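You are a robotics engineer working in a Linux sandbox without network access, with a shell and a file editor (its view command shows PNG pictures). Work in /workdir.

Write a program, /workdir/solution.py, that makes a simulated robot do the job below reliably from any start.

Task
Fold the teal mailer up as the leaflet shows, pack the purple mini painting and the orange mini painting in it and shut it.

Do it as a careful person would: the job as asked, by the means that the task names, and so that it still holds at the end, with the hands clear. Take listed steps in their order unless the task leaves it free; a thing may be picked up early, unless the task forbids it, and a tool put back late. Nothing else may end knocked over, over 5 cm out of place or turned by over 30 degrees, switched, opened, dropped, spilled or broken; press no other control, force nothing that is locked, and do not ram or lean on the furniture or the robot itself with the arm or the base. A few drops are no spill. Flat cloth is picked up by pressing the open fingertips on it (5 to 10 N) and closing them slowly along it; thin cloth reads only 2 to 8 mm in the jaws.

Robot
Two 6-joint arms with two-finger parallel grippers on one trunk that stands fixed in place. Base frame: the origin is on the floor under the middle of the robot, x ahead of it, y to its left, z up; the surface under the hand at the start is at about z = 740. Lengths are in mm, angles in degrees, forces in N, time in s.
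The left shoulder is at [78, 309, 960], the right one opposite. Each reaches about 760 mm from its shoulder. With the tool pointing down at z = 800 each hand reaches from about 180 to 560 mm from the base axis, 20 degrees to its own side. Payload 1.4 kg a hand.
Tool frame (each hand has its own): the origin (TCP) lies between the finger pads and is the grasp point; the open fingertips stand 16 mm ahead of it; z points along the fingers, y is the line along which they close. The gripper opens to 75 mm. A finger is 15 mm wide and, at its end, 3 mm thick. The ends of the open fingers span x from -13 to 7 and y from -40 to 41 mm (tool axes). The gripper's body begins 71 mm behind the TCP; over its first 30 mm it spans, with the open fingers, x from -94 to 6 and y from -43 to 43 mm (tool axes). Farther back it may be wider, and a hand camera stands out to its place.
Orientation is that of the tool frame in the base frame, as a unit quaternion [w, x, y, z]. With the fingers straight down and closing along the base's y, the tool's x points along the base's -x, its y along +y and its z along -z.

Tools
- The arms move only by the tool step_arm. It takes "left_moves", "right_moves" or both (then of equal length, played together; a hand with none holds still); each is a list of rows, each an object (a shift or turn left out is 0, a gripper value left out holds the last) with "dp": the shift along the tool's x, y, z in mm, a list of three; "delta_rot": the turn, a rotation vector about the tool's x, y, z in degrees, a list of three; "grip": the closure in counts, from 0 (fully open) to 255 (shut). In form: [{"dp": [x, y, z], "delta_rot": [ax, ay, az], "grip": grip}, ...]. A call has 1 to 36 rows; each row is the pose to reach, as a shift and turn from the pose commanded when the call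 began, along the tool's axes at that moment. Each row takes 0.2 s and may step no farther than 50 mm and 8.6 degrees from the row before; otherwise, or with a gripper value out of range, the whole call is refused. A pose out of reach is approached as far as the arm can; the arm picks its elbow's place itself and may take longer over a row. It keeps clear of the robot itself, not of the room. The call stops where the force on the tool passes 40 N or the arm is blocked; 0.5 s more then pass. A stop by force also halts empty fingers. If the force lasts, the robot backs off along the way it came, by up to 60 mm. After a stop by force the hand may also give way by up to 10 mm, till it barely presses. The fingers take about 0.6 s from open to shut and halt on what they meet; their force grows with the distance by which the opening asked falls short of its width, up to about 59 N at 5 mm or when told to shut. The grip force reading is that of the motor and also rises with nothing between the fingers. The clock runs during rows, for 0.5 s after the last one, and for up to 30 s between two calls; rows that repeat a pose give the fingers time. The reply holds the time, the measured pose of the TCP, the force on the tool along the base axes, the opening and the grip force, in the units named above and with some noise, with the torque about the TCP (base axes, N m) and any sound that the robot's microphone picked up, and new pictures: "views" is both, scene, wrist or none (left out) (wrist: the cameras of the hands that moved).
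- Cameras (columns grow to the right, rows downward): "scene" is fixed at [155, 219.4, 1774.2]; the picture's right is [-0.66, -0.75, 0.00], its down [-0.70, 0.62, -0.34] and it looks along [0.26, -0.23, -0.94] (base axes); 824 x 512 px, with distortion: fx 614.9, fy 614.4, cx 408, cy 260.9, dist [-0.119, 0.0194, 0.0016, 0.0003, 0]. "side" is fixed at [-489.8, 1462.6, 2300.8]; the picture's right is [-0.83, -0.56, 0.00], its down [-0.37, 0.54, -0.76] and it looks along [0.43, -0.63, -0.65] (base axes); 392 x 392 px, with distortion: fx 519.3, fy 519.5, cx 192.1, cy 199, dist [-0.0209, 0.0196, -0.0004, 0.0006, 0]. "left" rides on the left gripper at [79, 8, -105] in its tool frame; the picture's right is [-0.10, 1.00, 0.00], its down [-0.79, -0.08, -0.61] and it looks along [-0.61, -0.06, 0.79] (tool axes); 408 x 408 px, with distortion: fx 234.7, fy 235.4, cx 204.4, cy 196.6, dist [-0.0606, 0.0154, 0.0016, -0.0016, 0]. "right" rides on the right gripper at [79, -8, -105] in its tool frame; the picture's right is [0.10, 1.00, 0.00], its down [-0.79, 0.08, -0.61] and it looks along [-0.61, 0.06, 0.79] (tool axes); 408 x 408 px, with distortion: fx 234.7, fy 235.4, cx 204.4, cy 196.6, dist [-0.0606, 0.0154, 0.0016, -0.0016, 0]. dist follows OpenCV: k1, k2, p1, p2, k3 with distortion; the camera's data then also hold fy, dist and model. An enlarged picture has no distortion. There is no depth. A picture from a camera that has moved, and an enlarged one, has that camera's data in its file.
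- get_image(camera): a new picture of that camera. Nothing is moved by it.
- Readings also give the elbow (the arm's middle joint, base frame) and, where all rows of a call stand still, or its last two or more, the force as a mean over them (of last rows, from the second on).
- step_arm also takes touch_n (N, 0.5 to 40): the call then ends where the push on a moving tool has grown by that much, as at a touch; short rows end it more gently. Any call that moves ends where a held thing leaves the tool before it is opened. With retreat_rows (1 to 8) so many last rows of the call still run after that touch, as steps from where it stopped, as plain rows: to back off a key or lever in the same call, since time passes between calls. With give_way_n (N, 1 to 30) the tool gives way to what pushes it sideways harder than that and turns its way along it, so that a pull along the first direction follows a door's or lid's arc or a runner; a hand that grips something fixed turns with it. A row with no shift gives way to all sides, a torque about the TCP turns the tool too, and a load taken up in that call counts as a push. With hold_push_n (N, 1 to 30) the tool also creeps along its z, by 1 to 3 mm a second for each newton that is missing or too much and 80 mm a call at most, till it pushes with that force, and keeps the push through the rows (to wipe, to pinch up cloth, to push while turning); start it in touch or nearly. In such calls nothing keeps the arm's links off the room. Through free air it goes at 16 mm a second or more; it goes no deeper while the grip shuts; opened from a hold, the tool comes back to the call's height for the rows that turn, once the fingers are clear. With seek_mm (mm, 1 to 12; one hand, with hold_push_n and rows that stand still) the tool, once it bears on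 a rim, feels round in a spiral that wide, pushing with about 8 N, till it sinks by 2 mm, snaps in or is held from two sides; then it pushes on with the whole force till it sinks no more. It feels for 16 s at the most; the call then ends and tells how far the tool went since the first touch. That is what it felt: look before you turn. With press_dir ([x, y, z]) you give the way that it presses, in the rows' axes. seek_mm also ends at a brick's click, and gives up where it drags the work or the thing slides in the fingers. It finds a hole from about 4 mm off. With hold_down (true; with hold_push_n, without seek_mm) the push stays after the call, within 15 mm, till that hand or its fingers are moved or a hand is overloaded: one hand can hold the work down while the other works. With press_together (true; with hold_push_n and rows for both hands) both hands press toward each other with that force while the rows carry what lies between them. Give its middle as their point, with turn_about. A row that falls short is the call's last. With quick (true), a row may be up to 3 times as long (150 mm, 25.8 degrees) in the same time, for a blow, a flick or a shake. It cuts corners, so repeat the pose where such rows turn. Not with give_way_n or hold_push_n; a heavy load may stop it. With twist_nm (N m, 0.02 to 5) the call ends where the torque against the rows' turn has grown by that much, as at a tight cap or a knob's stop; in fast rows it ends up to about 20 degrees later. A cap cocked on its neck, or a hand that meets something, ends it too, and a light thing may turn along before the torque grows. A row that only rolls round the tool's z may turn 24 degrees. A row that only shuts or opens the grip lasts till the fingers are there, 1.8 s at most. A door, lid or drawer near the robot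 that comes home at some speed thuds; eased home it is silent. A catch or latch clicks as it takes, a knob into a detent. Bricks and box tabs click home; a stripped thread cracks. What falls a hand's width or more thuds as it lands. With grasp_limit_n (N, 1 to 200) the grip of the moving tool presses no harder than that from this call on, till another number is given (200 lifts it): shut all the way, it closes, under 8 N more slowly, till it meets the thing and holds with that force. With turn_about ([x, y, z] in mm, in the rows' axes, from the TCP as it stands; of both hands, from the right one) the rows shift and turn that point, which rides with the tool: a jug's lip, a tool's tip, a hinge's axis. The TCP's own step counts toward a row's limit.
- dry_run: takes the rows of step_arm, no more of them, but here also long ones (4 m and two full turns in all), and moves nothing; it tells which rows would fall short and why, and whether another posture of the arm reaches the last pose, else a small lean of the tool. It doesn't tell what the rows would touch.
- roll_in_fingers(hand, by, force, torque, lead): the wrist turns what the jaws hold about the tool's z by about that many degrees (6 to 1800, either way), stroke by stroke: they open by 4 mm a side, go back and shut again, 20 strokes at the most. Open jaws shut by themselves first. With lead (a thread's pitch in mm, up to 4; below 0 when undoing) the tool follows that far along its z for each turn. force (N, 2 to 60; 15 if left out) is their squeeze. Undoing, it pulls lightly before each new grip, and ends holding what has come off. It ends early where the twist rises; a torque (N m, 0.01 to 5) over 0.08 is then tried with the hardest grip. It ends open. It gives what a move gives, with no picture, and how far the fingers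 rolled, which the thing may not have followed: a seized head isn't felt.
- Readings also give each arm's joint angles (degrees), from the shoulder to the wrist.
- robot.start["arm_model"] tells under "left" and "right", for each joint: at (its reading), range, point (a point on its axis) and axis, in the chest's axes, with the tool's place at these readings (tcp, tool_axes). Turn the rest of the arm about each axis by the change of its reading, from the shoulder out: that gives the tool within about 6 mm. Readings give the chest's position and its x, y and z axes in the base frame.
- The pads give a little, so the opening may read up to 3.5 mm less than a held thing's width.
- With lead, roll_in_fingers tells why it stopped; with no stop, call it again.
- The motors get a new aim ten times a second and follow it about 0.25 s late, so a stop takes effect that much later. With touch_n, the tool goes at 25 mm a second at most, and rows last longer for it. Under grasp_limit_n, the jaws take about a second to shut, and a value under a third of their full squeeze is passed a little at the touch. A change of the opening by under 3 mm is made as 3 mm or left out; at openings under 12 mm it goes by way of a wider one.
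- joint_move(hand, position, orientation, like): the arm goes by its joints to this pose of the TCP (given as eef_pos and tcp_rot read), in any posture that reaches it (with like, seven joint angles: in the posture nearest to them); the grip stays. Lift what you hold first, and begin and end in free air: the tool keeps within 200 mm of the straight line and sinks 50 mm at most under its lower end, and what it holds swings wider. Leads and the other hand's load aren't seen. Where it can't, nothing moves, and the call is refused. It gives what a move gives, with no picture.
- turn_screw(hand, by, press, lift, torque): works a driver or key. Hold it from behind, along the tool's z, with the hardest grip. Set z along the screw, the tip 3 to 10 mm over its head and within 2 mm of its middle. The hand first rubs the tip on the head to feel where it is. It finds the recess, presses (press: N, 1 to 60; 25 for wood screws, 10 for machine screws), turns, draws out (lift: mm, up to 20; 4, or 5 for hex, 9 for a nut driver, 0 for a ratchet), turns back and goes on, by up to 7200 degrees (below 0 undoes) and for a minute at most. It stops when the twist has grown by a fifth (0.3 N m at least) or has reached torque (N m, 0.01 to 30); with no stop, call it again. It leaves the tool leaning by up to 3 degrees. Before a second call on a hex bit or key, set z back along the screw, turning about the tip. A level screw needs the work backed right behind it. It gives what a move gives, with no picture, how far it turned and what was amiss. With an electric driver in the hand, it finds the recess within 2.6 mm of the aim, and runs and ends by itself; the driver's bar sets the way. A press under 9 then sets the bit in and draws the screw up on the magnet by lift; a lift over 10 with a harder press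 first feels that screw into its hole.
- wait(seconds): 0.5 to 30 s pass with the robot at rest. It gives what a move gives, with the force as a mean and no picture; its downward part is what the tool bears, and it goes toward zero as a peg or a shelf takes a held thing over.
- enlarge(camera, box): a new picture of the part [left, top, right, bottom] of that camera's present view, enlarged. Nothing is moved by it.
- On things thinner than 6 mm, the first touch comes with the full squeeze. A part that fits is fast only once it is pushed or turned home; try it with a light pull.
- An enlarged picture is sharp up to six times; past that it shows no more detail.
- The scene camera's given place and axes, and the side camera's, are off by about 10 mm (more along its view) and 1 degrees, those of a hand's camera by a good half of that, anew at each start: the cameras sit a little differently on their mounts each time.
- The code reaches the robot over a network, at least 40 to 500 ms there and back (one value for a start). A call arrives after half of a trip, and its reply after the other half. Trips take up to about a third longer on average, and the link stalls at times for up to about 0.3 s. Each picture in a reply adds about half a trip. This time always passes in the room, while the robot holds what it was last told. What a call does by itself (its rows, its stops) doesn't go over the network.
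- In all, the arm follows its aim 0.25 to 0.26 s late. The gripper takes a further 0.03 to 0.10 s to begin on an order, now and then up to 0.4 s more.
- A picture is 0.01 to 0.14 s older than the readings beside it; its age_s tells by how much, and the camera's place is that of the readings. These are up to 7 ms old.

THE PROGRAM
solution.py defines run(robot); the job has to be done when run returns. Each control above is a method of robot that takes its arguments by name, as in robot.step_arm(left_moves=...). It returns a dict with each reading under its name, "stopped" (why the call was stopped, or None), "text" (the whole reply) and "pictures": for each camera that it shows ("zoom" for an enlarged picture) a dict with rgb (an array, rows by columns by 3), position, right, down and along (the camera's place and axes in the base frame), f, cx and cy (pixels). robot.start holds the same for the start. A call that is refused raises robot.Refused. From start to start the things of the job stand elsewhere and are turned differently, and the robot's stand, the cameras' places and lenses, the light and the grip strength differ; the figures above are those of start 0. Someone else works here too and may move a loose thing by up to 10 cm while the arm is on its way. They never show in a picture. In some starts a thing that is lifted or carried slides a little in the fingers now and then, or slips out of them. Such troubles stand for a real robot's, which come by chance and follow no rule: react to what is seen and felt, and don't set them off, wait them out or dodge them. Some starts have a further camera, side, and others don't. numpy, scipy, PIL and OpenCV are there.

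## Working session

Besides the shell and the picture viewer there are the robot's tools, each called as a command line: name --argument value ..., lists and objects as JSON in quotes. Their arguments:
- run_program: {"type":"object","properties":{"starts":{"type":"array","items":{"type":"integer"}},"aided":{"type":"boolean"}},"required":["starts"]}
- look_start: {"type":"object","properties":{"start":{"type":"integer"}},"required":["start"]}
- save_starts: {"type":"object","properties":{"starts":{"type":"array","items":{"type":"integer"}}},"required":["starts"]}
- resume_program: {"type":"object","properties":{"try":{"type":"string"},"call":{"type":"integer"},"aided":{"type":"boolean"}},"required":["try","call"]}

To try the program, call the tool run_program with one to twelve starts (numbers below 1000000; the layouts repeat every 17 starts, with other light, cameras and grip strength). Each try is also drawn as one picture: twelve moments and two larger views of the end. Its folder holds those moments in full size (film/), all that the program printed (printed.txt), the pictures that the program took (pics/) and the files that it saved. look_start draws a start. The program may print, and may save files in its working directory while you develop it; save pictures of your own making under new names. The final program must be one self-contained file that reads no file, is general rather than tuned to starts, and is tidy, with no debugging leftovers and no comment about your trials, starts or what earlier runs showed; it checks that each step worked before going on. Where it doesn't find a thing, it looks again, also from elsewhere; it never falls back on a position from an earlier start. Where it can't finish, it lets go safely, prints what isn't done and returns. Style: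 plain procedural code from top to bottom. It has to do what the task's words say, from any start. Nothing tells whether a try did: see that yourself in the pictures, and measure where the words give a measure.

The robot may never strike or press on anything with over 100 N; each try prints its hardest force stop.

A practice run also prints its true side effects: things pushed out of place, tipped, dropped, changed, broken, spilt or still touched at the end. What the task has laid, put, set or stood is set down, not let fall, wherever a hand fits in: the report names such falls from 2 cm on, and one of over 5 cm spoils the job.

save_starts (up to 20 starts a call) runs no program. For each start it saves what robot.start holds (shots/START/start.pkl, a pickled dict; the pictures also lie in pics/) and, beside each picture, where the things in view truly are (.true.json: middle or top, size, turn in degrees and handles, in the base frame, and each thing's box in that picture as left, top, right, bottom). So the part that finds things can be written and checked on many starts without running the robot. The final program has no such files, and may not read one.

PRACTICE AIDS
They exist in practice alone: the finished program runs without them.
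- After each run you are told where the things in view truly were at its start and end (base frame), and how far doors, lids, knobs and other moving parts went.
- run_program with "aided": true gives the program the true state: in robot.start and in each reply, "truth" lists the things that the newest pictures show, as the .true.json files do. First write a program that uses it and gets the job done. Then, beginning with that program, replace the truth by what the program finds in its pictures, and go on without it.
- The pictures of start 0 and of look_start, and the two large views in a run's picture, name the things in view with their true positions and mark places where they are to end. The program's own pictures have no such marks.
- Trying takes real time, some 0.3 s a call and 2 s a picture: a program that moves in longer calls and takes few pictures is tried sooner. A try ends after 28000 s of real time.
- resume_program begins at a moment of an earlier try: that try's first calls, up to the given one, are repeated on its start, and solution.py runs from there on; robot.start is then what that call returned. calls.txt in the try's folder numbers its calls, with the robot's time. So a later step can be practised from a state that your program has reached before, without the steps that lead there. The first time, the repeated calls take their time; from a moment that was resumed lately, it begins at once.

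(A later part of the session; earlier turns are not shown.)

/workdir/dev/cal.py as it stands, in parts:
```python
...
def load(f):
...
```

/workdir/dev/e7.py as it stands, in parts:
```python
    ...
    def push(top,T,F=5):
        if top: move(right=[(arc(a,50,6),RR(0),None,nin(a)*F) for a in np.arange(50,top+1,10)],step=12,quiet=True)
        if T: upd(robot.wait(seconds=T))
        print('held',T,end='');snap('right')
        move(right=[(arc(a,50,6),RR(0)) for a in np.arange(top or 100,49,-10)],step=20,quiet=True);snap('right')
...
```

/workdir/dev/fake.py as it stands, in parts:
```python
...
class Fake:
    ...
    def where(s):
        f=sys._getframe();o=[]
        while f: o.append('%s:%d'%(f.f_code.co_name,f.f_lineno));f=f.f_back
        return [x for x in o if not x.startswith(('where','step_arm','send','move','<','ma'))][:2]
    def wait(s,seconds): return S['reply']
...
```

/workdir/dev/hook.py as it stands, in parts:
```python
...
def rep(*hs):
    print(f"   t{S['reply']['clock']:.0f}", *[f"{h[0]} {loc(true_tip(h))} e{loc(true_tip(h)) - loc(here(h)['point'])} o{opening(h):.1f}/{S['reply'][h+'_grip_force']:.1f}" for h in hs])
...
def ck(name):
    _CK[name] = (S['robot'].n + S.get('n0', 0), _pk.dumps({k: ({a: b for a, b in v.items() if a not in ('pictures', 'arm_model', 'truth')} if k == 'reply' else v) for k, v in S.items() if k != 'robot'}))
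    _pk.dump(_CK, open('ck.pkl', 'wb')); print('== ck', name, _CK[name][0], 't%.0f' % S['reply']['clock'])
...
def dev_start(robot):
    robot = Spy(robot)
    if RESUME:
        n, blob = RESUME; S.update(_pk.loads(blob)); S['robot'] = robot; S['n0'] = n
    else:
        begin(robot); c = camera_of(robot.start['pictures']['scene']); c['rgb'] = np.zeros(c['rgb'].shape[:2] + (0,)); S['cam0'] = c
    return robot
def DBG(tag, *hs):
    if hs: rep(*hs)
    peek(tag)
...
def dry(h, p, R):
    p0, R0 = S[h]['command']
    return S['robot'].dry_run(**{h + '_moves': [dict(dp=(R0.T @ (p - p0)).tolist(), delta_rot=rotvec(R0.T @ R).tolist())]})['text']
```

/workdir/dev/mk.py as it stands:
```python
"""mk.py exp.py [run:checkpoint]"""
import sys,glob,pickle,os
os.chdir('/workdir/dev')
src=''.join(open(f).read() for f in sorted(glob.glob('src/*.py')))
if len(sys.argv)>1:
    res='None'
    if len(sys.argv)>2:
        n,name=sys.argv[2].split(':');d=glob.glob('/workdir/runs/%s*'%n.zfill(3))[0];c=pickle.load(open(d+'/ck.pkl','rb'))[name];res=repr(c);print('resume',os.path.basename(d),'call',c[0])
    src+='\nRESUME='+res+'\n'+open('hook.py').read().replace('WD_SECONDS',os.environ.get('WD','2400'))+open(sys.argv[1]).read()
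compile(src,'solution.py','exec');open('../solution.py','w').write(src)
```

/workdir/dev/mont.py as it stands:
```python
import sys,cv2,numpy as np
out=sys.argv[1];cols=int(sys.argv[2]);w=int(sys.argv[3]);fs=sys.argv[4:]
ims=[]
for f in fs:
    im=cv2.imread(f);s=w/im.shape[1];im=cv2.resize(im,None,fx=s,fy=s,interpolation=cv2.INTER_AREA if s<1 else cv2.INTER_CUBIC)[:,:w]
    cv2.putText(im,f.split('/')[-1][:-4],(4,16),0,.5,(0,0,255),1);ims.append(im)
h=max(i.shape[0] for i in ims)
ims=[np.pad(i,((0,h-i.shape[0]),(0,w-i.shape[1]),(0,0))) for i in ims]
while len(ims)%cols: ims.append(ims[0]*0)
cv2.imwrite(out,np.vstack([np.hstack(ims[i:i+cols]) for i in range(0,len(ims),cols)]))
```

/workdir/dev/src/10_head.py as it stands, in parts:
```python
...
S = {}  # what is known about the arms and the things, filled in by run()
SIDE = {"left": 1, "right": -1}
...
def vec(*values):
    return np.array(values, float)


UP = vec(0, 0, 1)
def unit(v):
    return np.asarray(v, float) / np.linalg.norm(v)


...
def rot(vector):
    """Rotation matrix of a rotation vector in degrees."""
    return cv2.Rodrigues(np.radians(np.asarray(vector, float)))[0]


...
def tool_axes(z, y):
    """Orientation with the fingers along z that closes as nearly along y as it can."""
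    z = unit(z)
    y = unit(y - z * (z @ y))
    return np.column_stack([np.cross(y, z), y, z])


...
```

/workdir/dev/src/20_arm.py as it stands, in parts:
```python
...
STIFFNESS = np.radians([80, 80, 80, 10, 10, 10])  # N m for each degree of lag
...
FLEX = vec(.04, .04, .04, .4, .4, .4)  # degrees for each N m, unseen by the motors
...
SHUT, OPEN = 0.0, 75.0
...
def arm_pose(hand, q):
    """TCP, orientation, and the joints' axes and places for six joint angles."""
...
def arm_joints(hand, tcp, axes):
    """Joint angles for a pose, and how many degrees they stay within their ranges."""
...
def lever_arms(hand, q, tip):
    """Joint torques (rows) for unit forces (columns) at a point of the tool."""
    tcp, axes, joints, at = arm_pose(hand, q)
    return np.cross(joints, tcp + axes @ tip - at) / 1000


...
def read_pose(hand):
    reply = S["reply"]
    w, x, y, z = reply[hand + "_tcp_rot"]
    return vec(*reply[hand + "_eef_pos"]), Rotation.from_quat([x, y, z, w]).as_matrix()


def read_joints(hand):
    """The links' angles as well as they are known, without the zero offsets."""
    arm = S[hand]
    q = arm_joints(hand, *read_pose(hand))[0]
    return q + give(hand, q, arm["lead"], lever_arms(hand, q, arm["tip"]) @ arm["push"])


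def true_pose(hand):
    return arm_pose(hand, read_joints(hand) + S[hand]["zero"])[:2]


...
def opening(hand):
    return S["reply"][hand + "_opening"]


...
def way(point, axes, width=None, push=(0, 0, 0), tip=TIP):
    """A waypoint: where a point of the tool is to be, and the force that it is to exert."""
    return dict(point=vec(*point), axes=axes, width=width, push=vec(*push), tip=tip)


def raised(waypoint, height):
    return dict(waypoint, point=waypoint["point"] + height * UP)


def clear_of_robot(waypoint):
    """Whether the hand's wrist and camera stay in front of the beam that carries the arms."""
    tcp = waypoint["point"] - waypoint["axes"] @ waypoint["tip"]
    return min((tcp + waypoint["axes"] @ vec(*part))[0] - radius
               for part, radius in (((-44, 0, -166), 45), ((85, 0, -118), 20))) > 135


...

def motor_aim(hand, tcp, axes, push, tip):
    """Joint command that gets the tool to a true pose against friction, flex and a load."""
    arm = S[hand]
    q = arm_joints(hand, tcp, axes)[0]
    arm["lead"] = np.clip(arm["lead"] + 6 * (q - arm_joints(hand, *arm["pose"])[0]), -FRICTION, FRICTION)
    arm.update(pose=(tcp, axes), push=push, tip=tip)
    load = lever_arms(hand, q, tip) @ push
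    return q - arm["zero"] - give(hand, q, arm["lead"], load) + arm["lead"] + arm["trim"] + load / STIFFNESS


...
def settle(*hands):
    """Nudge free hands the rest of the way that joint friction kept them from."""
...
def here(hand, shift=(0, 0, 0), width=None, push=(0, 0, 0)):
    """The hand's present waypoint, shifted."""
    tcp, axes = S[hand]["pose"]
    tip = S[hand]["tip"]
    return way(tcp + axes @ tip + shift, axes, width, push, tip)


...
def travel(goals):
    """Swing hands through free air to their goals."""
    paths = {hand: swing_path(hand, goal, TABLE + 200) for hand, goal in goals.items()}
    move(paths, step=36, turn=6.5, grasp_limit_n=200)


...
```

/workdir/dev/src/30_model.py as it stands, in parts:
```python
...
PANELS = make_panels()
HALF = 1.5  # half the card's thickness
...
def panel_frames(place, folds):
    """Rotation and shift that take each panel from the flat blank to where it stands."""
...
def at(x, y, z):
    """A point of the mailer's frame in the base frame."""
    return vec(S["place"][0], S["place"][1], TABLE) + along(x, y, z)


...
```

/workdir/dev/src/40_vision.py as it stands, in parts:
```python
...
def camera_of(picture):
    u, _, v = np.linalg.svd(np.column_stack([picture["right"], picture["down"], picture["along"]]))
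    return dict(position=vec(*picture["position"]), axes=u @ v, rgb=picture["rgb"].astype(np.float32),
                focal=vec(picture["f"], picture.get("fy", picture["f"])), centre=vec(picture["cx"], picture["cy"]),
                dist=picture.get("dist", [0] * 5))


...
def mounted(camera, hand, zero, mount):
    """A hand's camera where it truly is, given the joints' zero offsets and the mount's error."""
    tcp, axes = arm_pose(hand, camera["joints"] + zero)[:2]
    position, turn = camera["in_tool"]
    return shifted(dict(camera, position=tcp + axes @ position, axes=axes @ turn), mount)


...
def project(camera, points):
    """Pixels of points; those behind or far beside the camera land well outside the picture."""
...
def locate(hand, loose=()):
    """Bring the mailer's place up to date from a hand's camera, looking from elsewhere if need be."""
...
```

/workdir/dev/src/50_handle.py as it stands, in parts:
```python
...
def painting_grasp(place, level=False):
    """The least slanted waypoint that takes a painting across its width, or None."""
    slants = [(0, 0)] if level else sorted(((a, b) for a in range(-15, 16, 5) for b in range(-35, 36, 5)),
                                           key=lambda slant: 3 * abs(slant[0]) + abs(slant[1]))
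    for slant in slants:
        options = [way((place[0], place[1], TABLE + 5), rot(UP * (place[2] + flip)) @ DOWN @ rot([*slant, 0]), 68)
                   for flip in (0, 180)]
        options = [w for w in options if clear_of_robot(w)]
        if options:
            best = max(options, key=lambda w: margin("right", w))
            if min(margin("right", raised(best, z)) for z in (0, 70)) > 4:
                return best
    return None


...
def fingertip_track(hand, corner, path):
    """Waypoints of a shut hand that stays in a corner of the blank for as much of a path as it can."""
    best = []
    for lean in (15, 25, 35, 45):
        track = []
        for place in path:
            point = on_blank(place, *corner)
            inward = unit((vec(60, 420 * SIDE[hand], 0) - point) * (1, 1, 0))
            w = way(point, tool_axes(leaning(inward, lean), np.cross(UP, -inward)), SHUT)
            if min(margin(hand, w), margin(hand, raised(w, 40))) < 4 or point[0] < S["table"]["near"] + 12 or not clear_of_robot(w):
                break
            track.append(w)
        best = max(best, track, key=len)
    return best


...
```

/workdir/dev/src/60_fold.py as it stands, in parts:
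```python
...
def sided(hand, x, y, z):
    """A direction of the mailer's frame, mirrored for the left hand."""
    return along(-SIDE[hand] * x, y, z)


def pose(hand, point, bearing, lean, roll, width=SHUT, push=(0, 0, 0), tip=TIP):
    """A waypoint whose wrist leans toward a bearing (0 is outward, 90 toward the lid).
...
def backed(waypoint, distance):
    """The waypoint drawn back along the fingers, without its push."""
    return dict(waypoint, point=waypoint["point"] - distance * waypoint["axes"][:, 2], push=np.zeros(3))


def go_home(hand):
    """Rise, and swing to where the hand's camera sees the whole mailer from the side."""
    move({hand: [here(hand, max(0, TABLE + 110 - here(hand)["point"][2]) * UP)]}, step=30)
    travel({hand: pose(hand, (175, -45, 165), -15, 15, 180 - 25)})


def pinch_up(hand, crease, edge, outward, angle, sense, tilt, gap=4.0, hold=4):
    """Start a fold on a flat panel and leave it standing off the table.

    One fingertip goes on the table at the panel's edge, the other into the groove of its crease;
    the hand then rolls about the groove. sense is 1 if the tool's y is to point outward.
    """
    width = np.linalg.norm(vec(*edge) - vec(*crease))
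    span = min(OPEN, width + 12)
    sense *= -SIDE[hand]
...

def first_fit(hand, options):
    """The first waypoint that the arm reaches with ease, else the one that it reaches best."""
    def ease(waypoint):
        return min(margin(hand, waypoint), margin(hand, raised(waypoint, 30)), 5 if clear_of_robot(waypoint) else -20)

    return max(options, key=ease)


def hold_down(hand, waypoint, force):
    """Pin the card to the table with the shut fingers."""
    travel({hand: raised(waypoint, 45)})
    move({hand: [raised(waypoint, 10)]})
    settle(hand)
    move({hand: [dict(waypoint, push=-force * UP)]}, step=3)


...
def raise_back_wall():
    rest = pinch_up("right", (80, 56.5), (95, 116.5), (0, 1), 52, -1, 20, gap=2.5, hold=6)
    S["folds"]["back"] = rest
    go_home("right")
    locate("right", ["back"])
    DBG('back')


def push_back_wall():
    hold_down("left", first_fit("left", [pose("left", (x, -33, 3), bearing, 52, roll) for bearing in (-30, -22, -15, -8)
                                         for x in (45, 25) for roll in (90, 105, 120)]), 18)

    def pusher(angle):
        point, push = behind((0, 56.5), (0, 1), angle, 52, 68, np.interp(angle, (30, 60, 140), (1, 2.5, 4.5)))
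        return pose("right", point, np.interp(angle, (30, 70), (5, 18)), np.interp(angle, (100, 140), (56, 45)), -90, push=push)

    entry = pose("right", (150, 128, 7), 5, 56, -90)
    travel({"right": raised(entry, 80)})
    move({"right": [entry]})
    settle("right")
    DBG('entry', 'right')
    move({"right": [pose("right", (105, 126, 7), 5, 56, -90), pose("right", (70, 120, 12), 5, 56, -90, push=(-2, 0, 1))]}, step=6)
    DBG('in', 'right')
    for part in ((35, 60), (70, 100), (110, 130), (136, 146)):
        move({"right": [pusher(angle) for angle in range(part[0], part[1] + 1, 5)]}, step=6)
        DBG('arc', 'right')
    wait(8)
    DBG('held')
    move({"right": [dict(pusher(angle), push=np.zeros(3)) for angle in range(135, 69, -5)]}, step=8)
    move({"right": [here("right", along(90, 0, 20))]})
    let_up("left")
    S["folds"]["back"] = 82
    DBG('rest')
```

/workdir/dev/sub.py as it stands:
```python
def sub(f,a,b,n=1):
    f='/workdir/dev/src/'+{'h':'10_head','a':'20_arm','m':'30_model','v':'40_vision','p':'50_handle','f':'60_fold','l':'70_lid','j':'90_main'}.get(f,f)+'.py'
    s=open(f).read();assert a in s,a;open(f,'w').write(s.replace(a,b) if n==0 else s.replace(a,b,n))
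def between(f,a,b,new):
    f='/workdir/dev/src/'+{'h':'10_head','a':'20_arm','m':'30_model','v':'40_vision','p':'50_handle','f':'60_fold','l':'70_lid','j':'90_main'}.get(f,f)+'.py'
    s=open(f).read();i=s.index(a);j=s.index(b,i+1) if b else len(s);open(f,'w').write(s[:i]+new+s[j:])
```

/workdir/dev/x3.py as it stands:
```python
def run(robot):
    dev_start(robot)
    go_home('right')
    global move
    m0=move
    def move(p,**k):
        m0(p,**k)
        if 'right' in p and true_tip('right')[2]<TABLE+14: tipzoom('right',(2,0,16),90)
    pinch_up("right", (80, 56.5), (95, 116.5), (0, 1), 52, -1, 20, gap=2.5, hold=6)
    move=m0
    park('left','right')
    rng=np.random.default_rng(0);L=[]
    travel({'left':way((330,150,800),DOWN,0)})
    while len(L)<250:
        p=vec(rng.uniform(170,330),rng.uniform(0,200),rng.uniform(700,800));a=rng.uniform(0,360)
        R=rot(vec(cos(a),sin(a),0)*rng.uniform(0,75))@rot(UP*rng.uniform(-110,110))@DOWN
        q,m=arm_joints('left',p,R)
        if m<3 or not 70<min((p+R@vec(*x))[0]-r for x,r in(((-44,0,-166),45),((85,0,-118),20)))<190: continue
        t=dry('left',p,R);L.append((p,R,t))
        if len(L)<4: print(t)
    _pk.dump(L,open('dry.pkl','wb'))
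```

```bash
cd /workdir/dev; cat ../runs/031_start11/printed.txt | cut -c1-250; python3 mont.py /tmp/m.png 3 1500 ../runs/031_start11/pics/*zoom.png
```

```text
   t207 r [87.6 80.9 11.5] e[ 1.  -2.2  0. ] o74.2/0.1
   t212 r [86.5 81.5  7.3] e[-0.2 -1.6  5.8] o73.7/0.0
   t216 r [87.7 84.8  5.5] e[1.  1.7 4. ] o57.0/0.0
   t217 r [79.5 54.5  4.4] e[0.1 0.5 3.9] o53.7/0.0
   t217 r [79.5 54.5  4.4] e[0.1 0.5 3.9] o53.7/0.0
   t221 r [80.1 59.5  4.2] e[0.7 5.5 3.8] o67.8/0.0
every row is in reach
left hand would fall short: row 1 (row 1: the arm would meet the robot's body; short by 55.0 mm and 25.0 degrees; another posture of the arm reaches the last pose)
left hand would fall short: row 1 (row 1: the arm would meet the robot's body; short by 29.0 mm and 8.0 degrees; no clear posture reaches the last pose from here; it does with the tool turned by [-7.0, 13.0, 2.0] degrees about the base axes)
```

View /tmp/m.png

```text
read_image /tmp/m.png failed: ret.returncode=1, ret.stderr=b'convert: the picture is 4500x3000 pixels; each side may be at most 4096\n'
```

```bash
cd /workdir/dev; cat mont.py; python3 mont.py /tmp/m.png 3 500 ../runs/031_start11/pics/*zoom.png; cat clr.py fake.py d5.py
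```

```text
import sys,cv2,numpy as np
out=sys.argv[1];cols=int(sys.argv[2]);w=int(sys.argv[3]);fs=sys.argv[4:]
ims=[]
for f in fs:
    im=cv2.imread(f);s=w/im.shape[1];im=cv2.resize(im,None,fx=s,fy=s,interpolation=cv2.INTER_AREA if s<1 else cv2.INTER_CUBIC)[:,:w]
    cv2.putText(im,f.split('/')[-1][:-4],(4,16),0,.5,(0,0,255),1);ims.append(im)
h=max(i.shape[0] for i in ims)
ims=[np.pad(i,((0,h-i.shape[0]),(0,w-i.shape[1]),(0,0))) for i in ims]
while len(ims)%cols: ims.append(ims[0]*0)
cv2.imwrite(out,np.vstack([np.hstack(ims[i:i+cols]) for i in range(0,len(ims),cols)]))
import glob
exec(''.join(open(f).read() for f in sorted(glob.glob('/workdir/dev/src/*.py'))))
from scipy.spatial import cKDTree
np.set_printoptions(precision=0,suppress=True,linewidth=200)
def _box(x0,x1,y0,y1,z0,z1,s=5):
    g=np.stack(np.meshgrid(*[np.linspace(a,b,max(2,int((b-a)/s)+1)) for a,b in((x0,x1),(y0,y1),(z0,z1))],indexing='ij'),-1)
    m=np.ones(g.shape[:3],bool);m[1:-1,1:-1,1:-1]=0;return g[m]
ZS=[-60,-50,-47,-40,-30,-20,-10,0,16]
_F=np.vstack([_box(np.interp(z,ZS,[-95,-95,-95,-73,-55,-42,-31,-20,-3]),7,0,np.interp(z,ZS,[23,23,21,17,13,9.5,7,5,2.5]),z,z,2.5) for z in np.arange(16,-60,-2.)])
def _caps(a,b,r):
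    L=np.linalg.norm(b-a);d=(b-a)/L;u=unit(np.cross(d,vec(.3,.5,.8)));v=np.cross(d,u)
    return np.array([a+d*s+r*(u*cos(t)+v*sin(t)) for s in np.arange(0,L+1,8) for t in range(0,360,15)])
_B=np.vstack([_box(-95,7,-43,43,-84,-56),_caps(vec(-44,0,-84),vec(-44,0,-200),29),_box(-95,-70,-15,15,-105,-84)])
_C=np.vstack([_caps(vec(-16,0,-119),vec(75,0,-119),5),_box(72,99,-20,20,-132,-104)])
def cloud(h,w,width):
    R=w['axes'];p=w['point']-R@w['tip'];q,m=arm_joints(h,p,R);J=arm_pose(h,q)[3]
    f=np.vstack([_F+(0,width/2,0),(_F+(0,width/2,0))*(1,-1,1)])
    tipm=f[:,2]>6
    return {'tip':f[tipm]@R.T+p,'fin':f[~tipm]@R.T+p,'body':_B@R.T+p,'cam':_C@R.T+p,'arm':np.vstack([_caps(J[4]+unit(J[4]-J[3])*30,J[3],42),_caps(J[3],J[2],38)])},q,m
def pdist(P,name,fr):
    L=(P-fr[1])@fr[0];c=vec(*PANELS[name][3]);n=np.roll(c,-1,0);e=n-c
    t=np.clip((((L[:,None,:2]-c)*e).sum(2))/(e*e).sum(1),0,1);d=np.linalg.norm(L[:,None,:2]-c-t[...,None]*e,axis=2).min(1)
    x,y=L[:,0,None],L[:,1,None]
    ins=(((c[:,1]>y)!=(n[:,1]>y))&(x<c[:,0]+(y-c[:,1])*e[:,0]/(e[:,1]+1e-9))).sum(1)%2==1
    return np.hypot(np.where(ins,0,d),np.maximum(abs(L[:,2]-1.5)-1.5,0)).min()
def ab(n): return ''.join(w[0] for w in n.split()).upper() if ' ' in n else n
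def clear(tag,folds,lim=10,**hands):
    fr=panel_frames(S['place'],folds);out=[];cl={}
    for h,w in hands.items():
        c,q,m=cloud(h,w,w['width'] or 0);cl[h]=np.vstack(list(c.values()));o=[f'{h[0]} m{m:.0f}']
        if m<3: o.append(str(q))
        for part,P in c.items():
            if part!='tip' and P[:,2].min()-TABLE<lim and part!='fin' or part=='fin' and P[:,2].min()-TABLE<4: o.append(f'{part}/table {P[:,2].min()-TABLE:.0f}')
            if part=='tip': continue
            b=P[(P[:,2]>800)&(P[:,2]<930)]
            if len(b) and b[:,0].min()<175 and part!='arm': o.append(f'{part}/beam x{b[:,0].min():.0f}')
            Pn=P[np.linalg.norm(P-at(0,0,50),axis=1)<330]
            for n in fr:
                if not len(Pn): break
                d=pdist(Pn,n,fr[n])
                if d<(lim if part!='fin' else lim*.4): o.append(f'{part}/{ab(n)} {d:.0f}')
        if h=='right' and cl[h][:,1].min()<-390: o.append('ymin %.0f'%cl[h][:,1].min())
        out.append(' '.join(o))
    if len(cl)==2:
        d=cKDTree(cl['left']).query(cl['right'])[0].min();out.append('hands %.0f'%d)
    print(tag,' | '.join(out))
S.update(place=vec(370,20,-90),left=dict(zero=np.zeros(6)),right=dict(zero=np.zeros(6)))
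X,Y=vec(0,-1,0),vec(1,0,0)
"""run step code without physics: reports IK limits"""
from clr import *
import clr,sys
class Fake:
    def step_arm(s,**k):
        r=dict(S['reply'],text='',stopped=None)
        for h in SIDE:
            if h+'_moves' in k:
                p,R=S[h]['command'];q=Rotation.from_matrix(R).as_quat();r[h+'_eef_pos']=p;r[h+'_tcp_rot']=[q[3],*q[:3]]
                pr=np.zeros(3);rr=np.eye(3)
                for row in k[h+'_moves']:
                    if 'grip' in row: r[h+'_opening']=max(75*(1-row['grip']/255),s.stop)
                    d=np.linalg.norm(vec(*row['dp'])-pr);a=np.linalg.norm(rotvec(rr.T@rot(row['delta_rot'])));pr=vec(*row['dp']);rr=rot(row['delta_rot'])
                    if d>50 or a>8.6: print('  ROW too long',h,round(d),round(a,1),s.where())
        return r
    def where(s):
        f=sys._getframe();o=[]
        while f: o.append('%s:%d'%(f.f_code.co_name,f.f_lineno));f=f.f_back
        return [x for x in o if not x.startswith(('where','step_arm','send','move','<','ma'))][:2]
    def wait(s,seconds): return S['reply']
    stop=58
    start={h+k:v for h in SIDE for k,v in(('_eef_pos',[300,280*SIDE[h],950]),('_tcp_rot',[0,0,1,0]),('_opening',75))}
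clr.locate=lambda *a,**k:None;clr.settle=lambda *a:None;clr.DBG=lambda *a:None
_ma=clr.motor_aim;LOW={}
def ma(h,tcp,axes,push,tip):
    q=_ma(h,tcp,axes,push,tip);m=min(arm_joints(h,tcp,axes)[1],arm_joints(h,*arm_pose(h,q)[:2])[1]+2)
    k=(h,*S['robot'].where())
    if m<3 and m<LOW.get(k,(9,))[0]: LOW[k]=(round(m),q.round())
    return q
clr.motor_aim=ma
def trial(f,places=((300,20,-90),(350,20,-90),(430,30,-90))):
    for p in places:
        begin(Fake());S['place']=vec(*p);S['table']=dict(near=p[0]-135,far=p[0]+300,right=-450);LOW.clear()
        try: f()
        except Trouble as e: print(p,'TROUBLE',e,__import__('traceback').format_exc().split('\n')[-5:-3])
        print(p,LOW)
from fake import *
trial(lambda:(go_home('left'),raise_back_wall(),push_back_wall(),go_home('left'),go_home('right')),((290,20,-90),(350,20,-90),(385,30,-90)))
```

View /tmp/m.png

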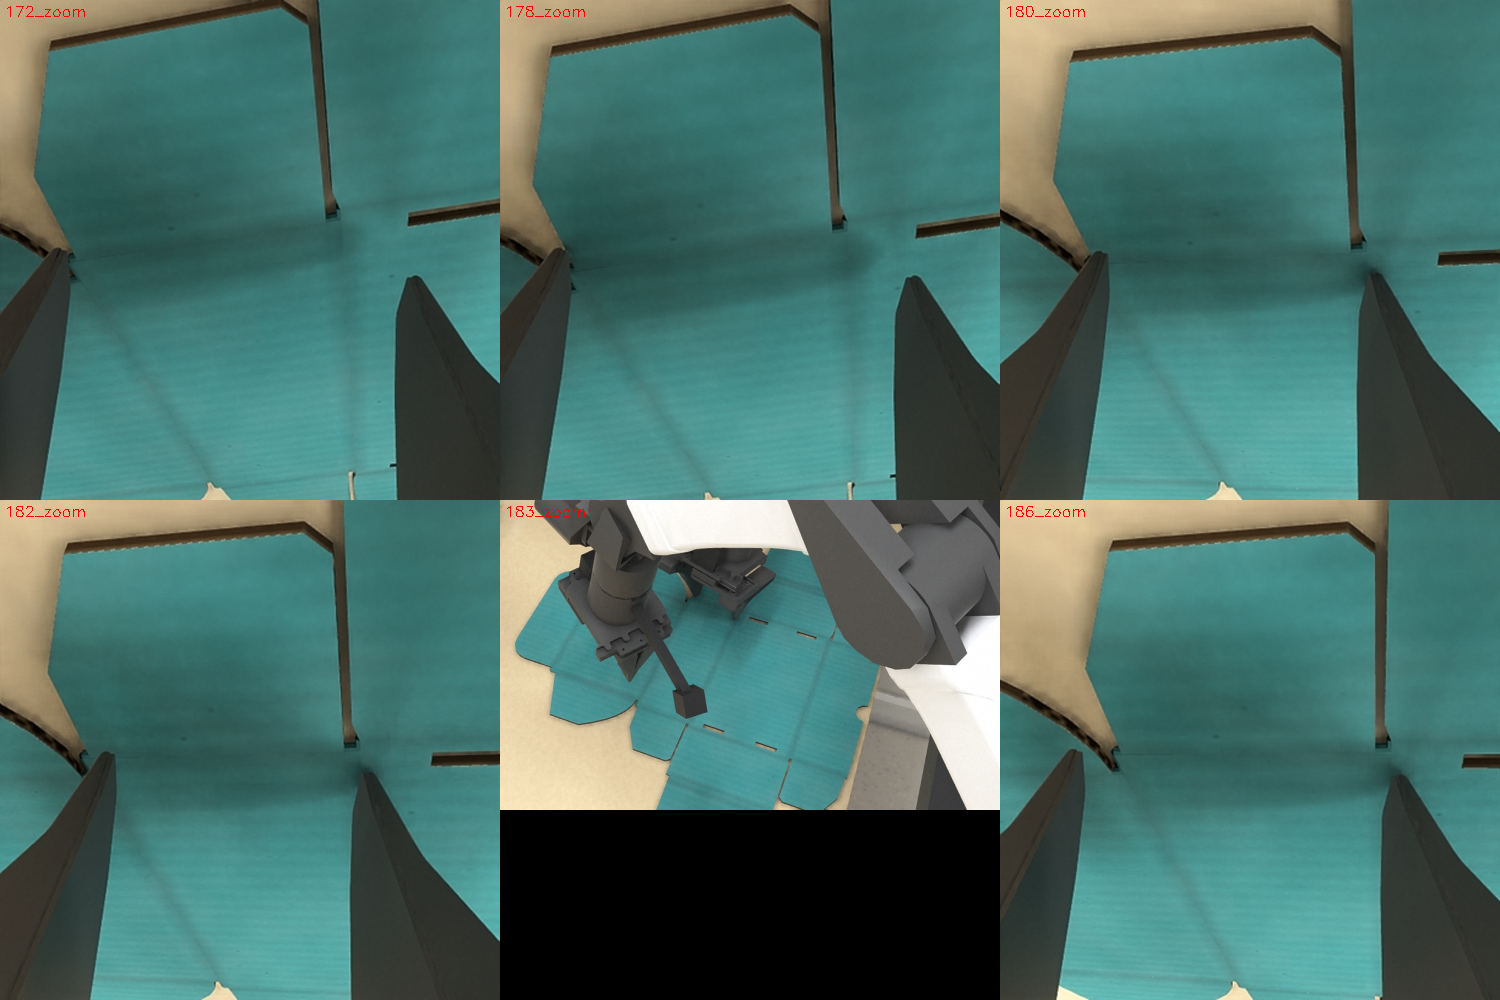

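View /workdir/start0/pics/000_scene.png

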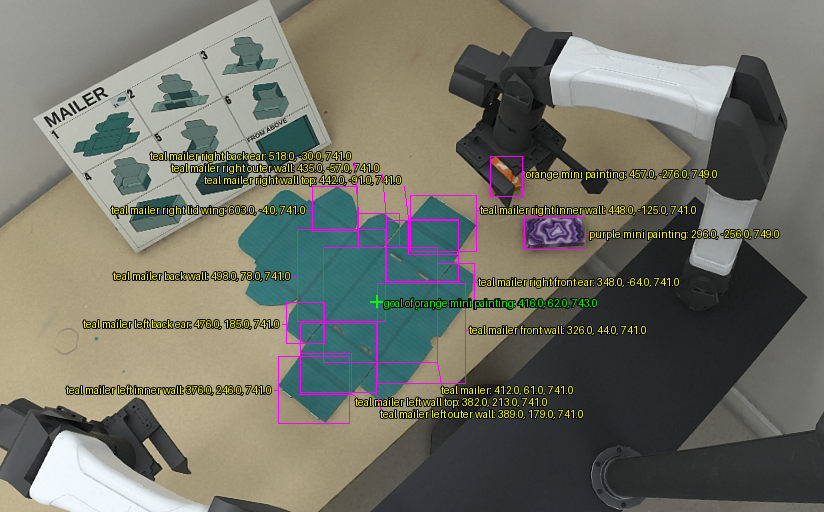

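```bash
cd /workdir/dev; cat ../runs/031_start11/pics/170_right.json | head -c 900; echo; cat ../runs/031_start11/pics/182_zoom.json | head -c 700; echo; sed -n 160,190p ../runs/031_start11/calls.txt | cut -c1-200; python3 -c "
import pickle
c=pickle.load(open('../runs/029_start11/ck.pkl','rb'));S=pickle.loads(c['placed'][1])
for h in('left','right'):print(S[h]['zero'].round(2),S[h]['mount'].round(2))
print(S['reply'].keys())"
```

```text
{"position": [408.3, -178.2, 890.1], "right": [-0.9643, 0.2327, 0.1264], "down": [0.2369, 0.5447, 0.8045], "along": [0.1184, 0.8057, -0.5804], "f": 234.7, "cx": 204.4, "cy": 196.6, "fy": 235.4, "dist": [-0.0606, 0.0154, 0.0016, -0.0016, 0], "model": "radial", "age_s": 0.034}
{"position": [394.3, -175.4, 832.3], "right": [-0.9735, 0.2267, -0.0311], "down": [0.1033, 0.5568, 0.8242], "along": [0.2041, 0.7991, -0.5655], "f": 520.0, "cx": 204.2, "cy": 251.6, "age_s": 0.039}
160 228.8 s dry_run
161 229.1 s dry_run
162 229.3 s dry_run
163 229.5 s dry_run
164 229.8 s dry_run
165 230.0 s dry_run
166 230.2 s dry_run
167 230.5 s dry_run
168 230.7 s dry_run
169 231.0 s dry_run
170 231.2 s dry_run
171 231.4 s dry_run
172 231.7 s dry_run
173 231.9 s dry_run
174 232.2 s dry_run
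175 232.4 s dry_run
176 232.7 s dry_run
177 232.9 s dry_run
178 233.1 s dry_run
179 233.4 s dry_run
180 233.6 s dry_run
181 233.9 s dry_run
182 234.1 s dry_run
183 234.3 s dry_run
184 234.6 s dry_run
185 234.8 s dry_run
186 235.1 s dry_run
187 235.3 s dry_run
188 235.5 s dry_run
189 235.8 s dry_run
190 236.0 s dry_run
[ 0.97 -0.81  0.12 -1.22  0.17  2.21] [ 0.13 -0.51 -0.09 -5.03 -3.46 -1.95]
[ 0.62 -0.52 -0.49 -2.9   0.35 -3.13] [ 0.33  0.02 -0.13  4.05 -3.78  2.31]
dict_keys(['stopped', 'text', 'clock', 'left_eef_pos', 'left_tcp_rot', 'left_contact_force', 'left_ft_torque', 'left_opening', 'left_grip_force', 'left_joint angles', 'left_elbow', 'right_eef_pos', 'right_tcp_rot', 'right_contact_force', 'right_ft_torque', 'right_opening', 'right_grip_force', 'right_joint angles', 'right_elbow', "left joints allow a turn about the tool's z of", "right joints allow a turn about the tool's z of", 'chest position', 'chest axes'])
```

```bash
cd /workdir/dev; cat > g1.py <<'E'
from clr import *
import pickle,re
L=pickle.load(open('../runs/031_start11/dry.pkl','rb'))
ok=np.array(['every row' in t for p,R,t in L]);print(ok.sum(),len(L), sum("robot's body" in t for p,R,t in L))
def feats(p,R):
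    q,m=arm_joints('left',p,R);J=arm_pose('left',q)[3]
    return dict(wrist=J[4],pitch=J[3],cam=p+R@vec(85,0,-118),bulk=p+R@vec(-80,0,-70),mid=p+R@vec(-44,0,-100),tcp=p,elbow=J[2])
F=[feats(p,R) for p,R,t in L]
keys=['wrist','pitch','cam','bulk','mid']
P=np.array([[f[k] for k in keys] for f in F])
def dist(v):
    x0,z0,z1=150,v[0],v[1]
    dx=np.maximum(P[...,0]-100,0);dz=np.maximum(np.maximum(z0-P[...,2],P[...,2]-z1),0)
    return (np.hypot(dx,dz)-v[2:]).min(1)
from scipy.optimize import differential_evolution as de
f=lambda v:np.mean(1/(1+np.exp(np.clip(dist(v)*np.where(ok,1,-1)/3,-30,30))))
r=de(f,[(700,950),(850,1100)]+[(0,130)]*5,seed=0,maxiter=150);print(r.x,r.fun);d=dist(r.x)
for i in np.where((d>0)!=ok)[0]: print(ok[i],round(d[i]),*[f'{k}{F[i][k]}' for k in keys[:3]],L[i][2][40:130])
E
python3 g1.py
```

```text
114 250 136
[793. 850.   2. 111.  73. 101.  13.] 0.1462078000771947
True -1 wrist[227. 103. 968.] pitch[ 212.  121. 1038.] cam[165. 189. 880.] 
False 1 wrist[244.  76. 885.] pitch[224. 100. 952.] cam[174. 138. 784.] : the arm would meet the robot's body; short by 19.0 mm and 7.0 degrees; no clear posture 
True -40 wrist[226. 129. 934.] pitch[ 222.  134. 1008.] cam[123. 197. 873.] 
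True -12 wrist[247. 172. 940.] pitch[ 248.  171. 1014.] cam[151. 253. 885.] 
False 1 wrist[250. 111. 931.] pitch[228. 133. 998.] cam[174. 172. 833.] : the arm would meet the robot's body; short by 14.0 mm and 7.0 degrees; no clear posture 
True -16 wrist[241. 202. 924.] pitch[240. 202. 998.] cam[134. 120. 896.] 
True -21 wrist[210. 173. 947.] pitch[ 208.  175. 1021.] cam[144.  74. 878.] 
True -20 wrist[257. 148. 926.] pitch[ 259.  146. 1000.] cam[128. 184. 895.] 
False 3 wrist[264. 201. 866.] pitch[260. 203. 940.] cam[176.  95. 856.] : the arm would meet the robot's body; short by 14.0 mm and 5.0 degrees; no clear posture 
True -16 wrist[246.  34. 815.] pitch[282. -16. 855.] cam[149. 107. 879.] 
False 1 wrist[200. 131. 921.] pitch[200. 130. 995.] cam[229. 261. 886.] : the arm would meet the robot's body; short by 3.0 mm and 3.0 degrees; no clear posture r
True -9 wrist[244.  97. 911.] pitch[250.  90. 985.] cam[157. 198. 878.] 
True -18 wrist[220.  72. 953.] pitch[ 220.   72. 1027.] cam[ 91.  81. 905.] 
True -26 wrist[273.  56. 861.] pitch[302.  23. 921.] cam[141.  93. 873.] 
True -12 wrist[250. 197. 876.] pitch[246. 199. 949.] cam[149. 103. 886.] 
False 0 wrist[202. 188. 905.] pitch[181. 205. 974.] cam[173. 278. 804.] : the arm would meet the robot's body; short by 52.0 mm and 30.0 degrees; no clear posture
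True -36 wrist[253. 193. 913.] pitch[257. 191. 987.] cam[124. 160. 879.] 
True -15 wrist[270.  55. 938.] pitch[ 272.   53. 1012.] cam[150.  18. 881.] 
False 22 wrist[218. -42. 847.] pitch[242. -95. 893.] cam[166.  65. 918.] : the arm would meet the robot's body; short by 6.0 mm and 3.0 degrees; no clear posture r
False 14 wrist[242.  97. 900.] pitch[248.  91. 974.] cam[187.  -1. 821.] : the arm would meet the robot's body; short by 24.0 mm and 12.0 degrees; no clear posture
False 8 wrist[278. 230. 827.] pitch[227. 246. 877.] cam[182. 132. 839.] : the arm would meet the robot's body; short by 7.0 mm and 5.0 degrees; no clear posture r
False 18 wrist[235.  60. 923.] pitch[247.  43. 994.] cam[170. 180. 908.] : the arm would meet the robot's body; short by 9.0 mm and 4.0 degrees; no clear posture r
True -42 wrist[237.  86. 929.] pitch[ 237.   86. 1003.] cam[123. 137. 872.] 
True -31 wrist[223. 173. 922.] pitch[224. 173. 996.] cam[136.  79. 872.] 
True -16 wrist[194. -88. 885.] pitch[ 206. -121.  950.] cam[145.  41. 884.] 
True -18 wrist[221.  11. 932.] pitch[ 234.  -13. 1001.] cam[103.  77. 905.] 
True -5 wrist[291. 213. 899.] pitch[308. 207. 970.] cam[156. 240. 889.] 
True -22 wrist[272. 100. 919.] pitch[273.  99. 993.] cam[146. 132. 873.] 
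True -30 wrist[241. 149. 944.] pitch[ 238.  152. 1018.] cam[118. 178. 889.] 
False 8 wrist[262. 189. 882.] pitch[274. 183. 954.] cam[182. 100. 814.] : the arm would meet the robot's body; short by 34.0 mm and 13.0 degrees; no clear posture
True -1 wrist[298. 170. 915.] pitch[306. 166. 988.] cam[166. 183. 879.] 
False 12 wrist[210. 236. 908.] pitch[185. 247. 977.] cam[185. 110. 859.] : the arm would meet the robot's body; short by 8.0 mm and 6.0 degrees; no clear posture r
```

```bash
cd /workdir/dev; cat > g1.py <<'E'
from clr import *
import pickle,re
L=pickle.load(open('../runs/031_start11/dry.pkl','rb'))
L=[l for l in L if 'another posture' not in l[2]]
ok=np.array(['every row' in t for p,R,t in L]);print(ok.sum(),len(L))
def feats(p,R):
    q,m=arm_joints('left',p,R);J=arm_pose('left',q)[3]
    return dict(wrist=J[4],pitch=J[3],cam=p+R@vec(85,0,-118),b1=p+R@vec(-80,-30,-70),b2=p+R@vec(-80,30,-70),mid=p+R@vec(-44,0,-100),elbow=J[2])
F=[feats(p,R) for p,R,t in L]
keys=['wrist','pitch','cam','b1','b2','mid']
P=np.array([[f[k] for k in keys] for f in F])
def dist(v):
    x0,z0,z1=v[:3];r=v[3:][[0,1,2,3,3,4]]
    dx=P[...,0]-x0;dz=np.maximum(z0-P[...,2],P[...,2]-z1)
    return (np.hypot(np.maximum(dx,0),np.maximum(dz,0))+np.minimum(np.maximum(dx,dz),0)-r).min(1)
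from scipy.optimize import differential_evolution as de
f=lambda v:np.mean(1/(1+np.exp(np.clip(dist(v)*np.where(ok,1,-1)/2,-30,30))))
r=de(f,[(120,170),(600,850),(800,900)]+[(10,90)]*5,seed=0,maxiter=300,tol=1e-4);print(r.x,r.fun);d=dist(r.x)
for i in np.where((d>0)!=ok)[0]: print(ok[i],round(d[i]),*[f'{k}{F[i][k]}' for k in keys[:3]],L[i][2][80:115])
E
python3 g1.py
```

```text
114 246
[159. 778. 852.  36.  49.  18.  16.  37.] 0.0821809769976884
False 3 wrist[256. 343. 842.] pitch[293. 351. 905.] cam[135. 284. 874.] hort by 9.0 mm and 4.0 degrees; no 
False 5 wrist[212. 119. 895.] pitch[202. 131. 967.] cam[151.  -3. 875.] hort by 9.0 mm and 3.0 degrees; no 
True -3 wrist[219. -84. 802.] pitch[ 238. -129.  858.] cam[174.  37. 851.] 
False 1 wrist[190. 182. 947.] pitch[ 191.  181. 1021.] cam[144.  64. 893.] hort by 26.0 mm and 11.0 degrees; n
False 4 wrist[208. 199. 949.] pitch[ 194.  208. 1021.] cam[ 94. 221. 875.] hort by 16.0 mm and 2.0 degrees; no
False 15 wrist[218. -42. 847.] pitch[242. -95. 893.] cam[166.  65. 918.] hort by 6.0 mm and 3.0 degrees; no 
False 10 wrist[242.  97. 900.] pitch[248.  91. 974.] cam[187.  -1. 821.] hort by 24.0 mm and 12.0 degrees; n
False 5 wrist[278. 230. 827.] pitch[227. 246. 877.] cam[182. 132. 839.] hort by 7.0 mm and 5.0 degrees; no 
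False 21 wrist[235.  60. 923.] pitch[247.  43. 994.] cam[170. 180. 908.] hort by 9.0 mm and 4.0 degrees; no 
False 27 wrist[218.  72. 946.] pitch[ 217.   74. 1020.] cam[106. 134. 897.] hort by 7.0 mm and 1.0 degrees; no 
False 21 wrist[233.  93. 916.] pitch[237.  88. 990.] cam[156. -19. 895.] hort by 14.0 mm and 4.0 degrees; no
False 5 wrist[262. 189. 882.] pitch[274. 183. 954.] cam[182. 100. 814.] hort by 34.0 mm and 13.0 degrees; n
True -1 wrist[206. 198. 884.] pitch[189. 210. 955.] cam[233. 292. 788.] 
False 9 wrist[210. 236. 908.] pitch[185. 247. 977.] cam[185. 110. 859.] hort by 8.0 mm and 6.0 degrees; no 
False 29 wrist[236. -82. 890.] pitch[ 252. -115.  955.] cam[137.  12. 904.] hort by 4.0 mm and 1.0 degrees; no 
```

```bash
cd /workdir/dev; cat > /tmp/p.py <<'E'
import sys;sys.path.insert(0,'/workdir/dev')
from sub import *
between('a','def clear_of_robot','def motor_aim','''def beam_gap(hand, q):
    """How far the hand and its wrist stay from the beam that carries the arms."""
    tcp, axes, _, joints = arm_pose(hand, q)
    parts = vec(joints[3], joints[4], *(tcp + vec((85, 0, -118), (-44, 0, -100), (-80, -30, -70), (-80, 30, -70)) @ axes.T))
    beyond = parts[:, ::2] - (159, 852)
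    distance = np.linalg.norm(np.maximum(beyond, 0), axis=1) + np.minimum(beyond.max(1), 0)
    return (distance - (49, 38, 22, 37, 16, 16)).min()


def margin(hand, waypoint):
    """About how many degrees the command for a waypoint stays within what the arm may do."""
    q, spare = arm_joints(hand, waypoint["point"] - waypoint["axes"] @ waypoint["tip"], waypoint["axes"])
    if spare < 0:
        return spare
    q = q - S[hand]["zero"] + lever_arms(hand, q, waypoint["tip"]) @ waypoint["push"] * (1 / STIFFNESS + FLEX)
    return min(arm_joints(hand, *arm_pose(hand, q)[:2])[1], beam_gap(hand, q) / 3)


''')
sub('p','''        options = [w for w in options if clear_of_robot(w)]
        if options:
            best = max(options, key=lambda w: margin("right", w))
            if min(margin("right", raised(best, z)) for z in (0, 70)) > 4:
                return best
''','''        best = max(options, key=lambda w: margin("right", w))
        if min(margin("right", raised(best, z)) for z in (0, 70)) > 3:
            return best
''')
sub('p',' or not clear_of_robot(w):',':')
sub('f',', 5 if clear_of_robot(waypoint) else -20)',', 5)')
between('f','def pinch_up','def first_fit','''def pinch_up(hand, crease, edge, outward, angle, sense, tilt, gap=4.0, lead_in=(0, 0), hold=4):
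    """Start a fold on a flat panel and leave it standing off the table.

    One fingertip goes on the table at the panel's edge, the other into the groove of its crease;
    the hand then rolls about the groove. sense is 1 if the tool's y is to point outward.
    lead_in is how far from its place the hand comes down, to slide the rest of the way.
    """
    width = np.linalg.norm(vec(*edge) - vec(*crease))
    span = min(OPEN, width + 12)
    sense *= -SIDE[hand]

    def grip(turn, jaws, press, shift=(0, 0, 0)):
        line = unit(sided(hand, *(vec(*edge) - vec(*crease)), 0))
        hinge = np.cross(sided(hand, *outward, 0), UP)
        axes = tool_axes(-UP, sense * line) @ rot([0, -tilt, 0])
        middle = at(0, 0, HALF) + sided(hand, *(vec(*crease, 0) + shift)) + line * (width + gap - span / 2)
        return way(middle, rot(hinge * turn) @ axes, jaws, -press * UP, vec(2 + np.clip(tilt / 4, -5, 5), 0, 16))

    travel({hand: grip(-6, span, 0, (*lead_in, 55))})
    locate(hand)
    move({hand: [grip(-6, span, 0, (*lead_in, 10))]})
    settle(hand)
    move({hand: [grip(-6, span, 3, (*lead_in, 1.5)), grip(-6, span, 3, (0, 0, 1.5)), grip(-6, span, 8.5)]}, step=3)
    ZOOM(hand)
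    move({hand: [grip(-6 + 8 * part, span + (width - 4.5 - span) * part, 12) for part in np.linspace(.2, 1, 5)]}, turn=.9)
    tip = S[hand]["tip"] - (0, sense * (opening(hand) / 2 + HALF), 0)
    groove = S[hand]["pose"][0] + S[hand]["pose"][1] @ tip

    def rolled(turn, jaws=None, press=12):
        return dict(grip(turn, jaws, press), point=groove, tip=tip)

    move({hand: [rolled(3, width - 9)]}, grasp_limit_n=8)
    ZOOM(hand)
    caught = opening(hand) > width - 7
    turns = [turn for turn in range(6, angle + 1, 2) if margin(hand, rolled(turn)) > 1]
    if caught:
        move({hand: [rolled(turn) for turn in turns]}, turn=2)
        wait(hold)
        DBG('pinch', hand)
        caught = opening(hand) > width - 7
        move({hand: [rolled(.45 * turns[-1])]}, turn=3)
    move({hand: [here(hand, width=width + 6, push=-12 * UP), here(hand, push=-UP)]}, grasp_limit_n=200)
    move({hand: [backed(here(hand), 45)]}, step=10)
    return .4 * turns[-1] if caught else 0


''')
sub('f','(80, 56.5), (95, 116.5), (0, 1), 52, -1, 20, gap=2.5, hold=6)','(80, 56.5), (98, 116.4), (0, 1), 52, -1, 28, gap=1, lead_in=(13, 4), hold=6)')
sub('f','''pose("left", (x, -33, 3), bearing, 52, roll)''','''pose("left", (x, -33, 3), bearing, 52, roll, push=(0, 0, -18))''')
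sub('f','''    travel({hand: raised(waypoint, 45)})
    move({hand: [raised(waypoint, 10)]})
    settle(hand)
    move({hand: [dict(waypoint, push=-force * UP)]}, step=3)''','''    travel({hand: raised(waypoint, 45)})
    move({hand: [raised(waypoint, 10)]})
    settle(hand)
    move({hand: [waypoint]}, step=3)''')
sub('f','def hold_down(hand, waypoint, force)','def hold_down(hand, waypoint)')
sub('f','(90, 105, 120)]), 18)','(90, 105, 120)]))')
sub('a','''    return dict(waypoint, point=waypoint["point"] + height * UP)''','''    """The waypoint higher up, without its push."""
    return dict(waypoint, point=waypoint["point"] + height * UP, push=np.zeros(3))''')
E
python3 /tmp/p.py
cat >> hook.py <<'E'
_ZN=[0]
def ZOOM(h, w=100, tip=None):
    s = SIDE[h]; d = vec(2,0,16) - vec(79, 8 * s, -105)
    rt = vec(-.1 * s, 1, 0); dn = vec(-.79, -.08 * s, -.61); al = vec(-.61, -.06 * s, .79)
    u = 204 + 235 * d @ rt / (d @ al); v = 197 + 235 * d @ dn / (d @ al)
    r = S['robot'].enlarge(camera=h, box=[int(max(0,u - w)), int(max(0,v - w)), int(min(408,u + w)), int(min(408,v + w))])
    pic = r['pictures']['zoom']; c = camera_of(pic); tcp, axes = read_pose(h)
    c.update(joints=read_joints(h), in_tool=(axes.T @ (c["position"] - tcp), axes.T @ c["axes"])); c = mounted(c, h, S[h]['zero'], S[h]['mount'])
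    im = np.ascontiguousarray(pic['rgb'][..., ::-1]); L = lambda P, col: cv2.polylines(im, [np.int32(np.clip(project(c, P), -2000, 2000) * 8)], True, col, 1, cv2.LINE_AA, 3)
    for n, (R, t) in panel_frames(S['place'], S['folds']).items():
        k = vec(*PANELS[n][3]); L(np.c_[k, np.full(len(k), 3)] @ R.T + t, (0, 0, 255))
    p, R = true_pose(h); o = opening(h) / 2
    for g in (-1, 1): L(vec((7, g * o, 16), (7, g * (o + 3), 16), (-3, g * (o + 3), 16), (-3, g * o, 16)) @ R.T + p, (0, 255, 255))
    _ZN[0] += 1; cv2.imwrite('z%02d.png' % _ZN[0], im); rep(h)
E
sed -i 's/clr.DBG=lambda \*a:None/clr.DBG=lambda *a:None;clr.ZOOM=lambda *a:None/' fake.py
cat > x2.py <<'E'
def run(robot):
    dev_start(robot)
    go_home('left')
    raise_back_wall(); ck('backpinch')
    if S['folds']['back']>10:
        push_back_wall(); go_home('left'); go_home('right'); ck('back')
E
python3 d5.py; python3 mk.py x2.py 29:placed
```

```text
(290, 20, -90) TROUBLE the left arm can't reach a waypoint ['  File "<string>", line 964, in hold_down', '  File "<string>", line 299, in travel']
(290, 20, -90) {}
(350, 20, -90) {}
(385, 30, -90) TROUBLE the right arm can't reach a waypoint ['                                                                                     ~~~~~~~^^^^^^^^^', '  File "<string>", line 904, in go_home']
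(385, 30, -90) {}
resume 029_start11 call 137
```

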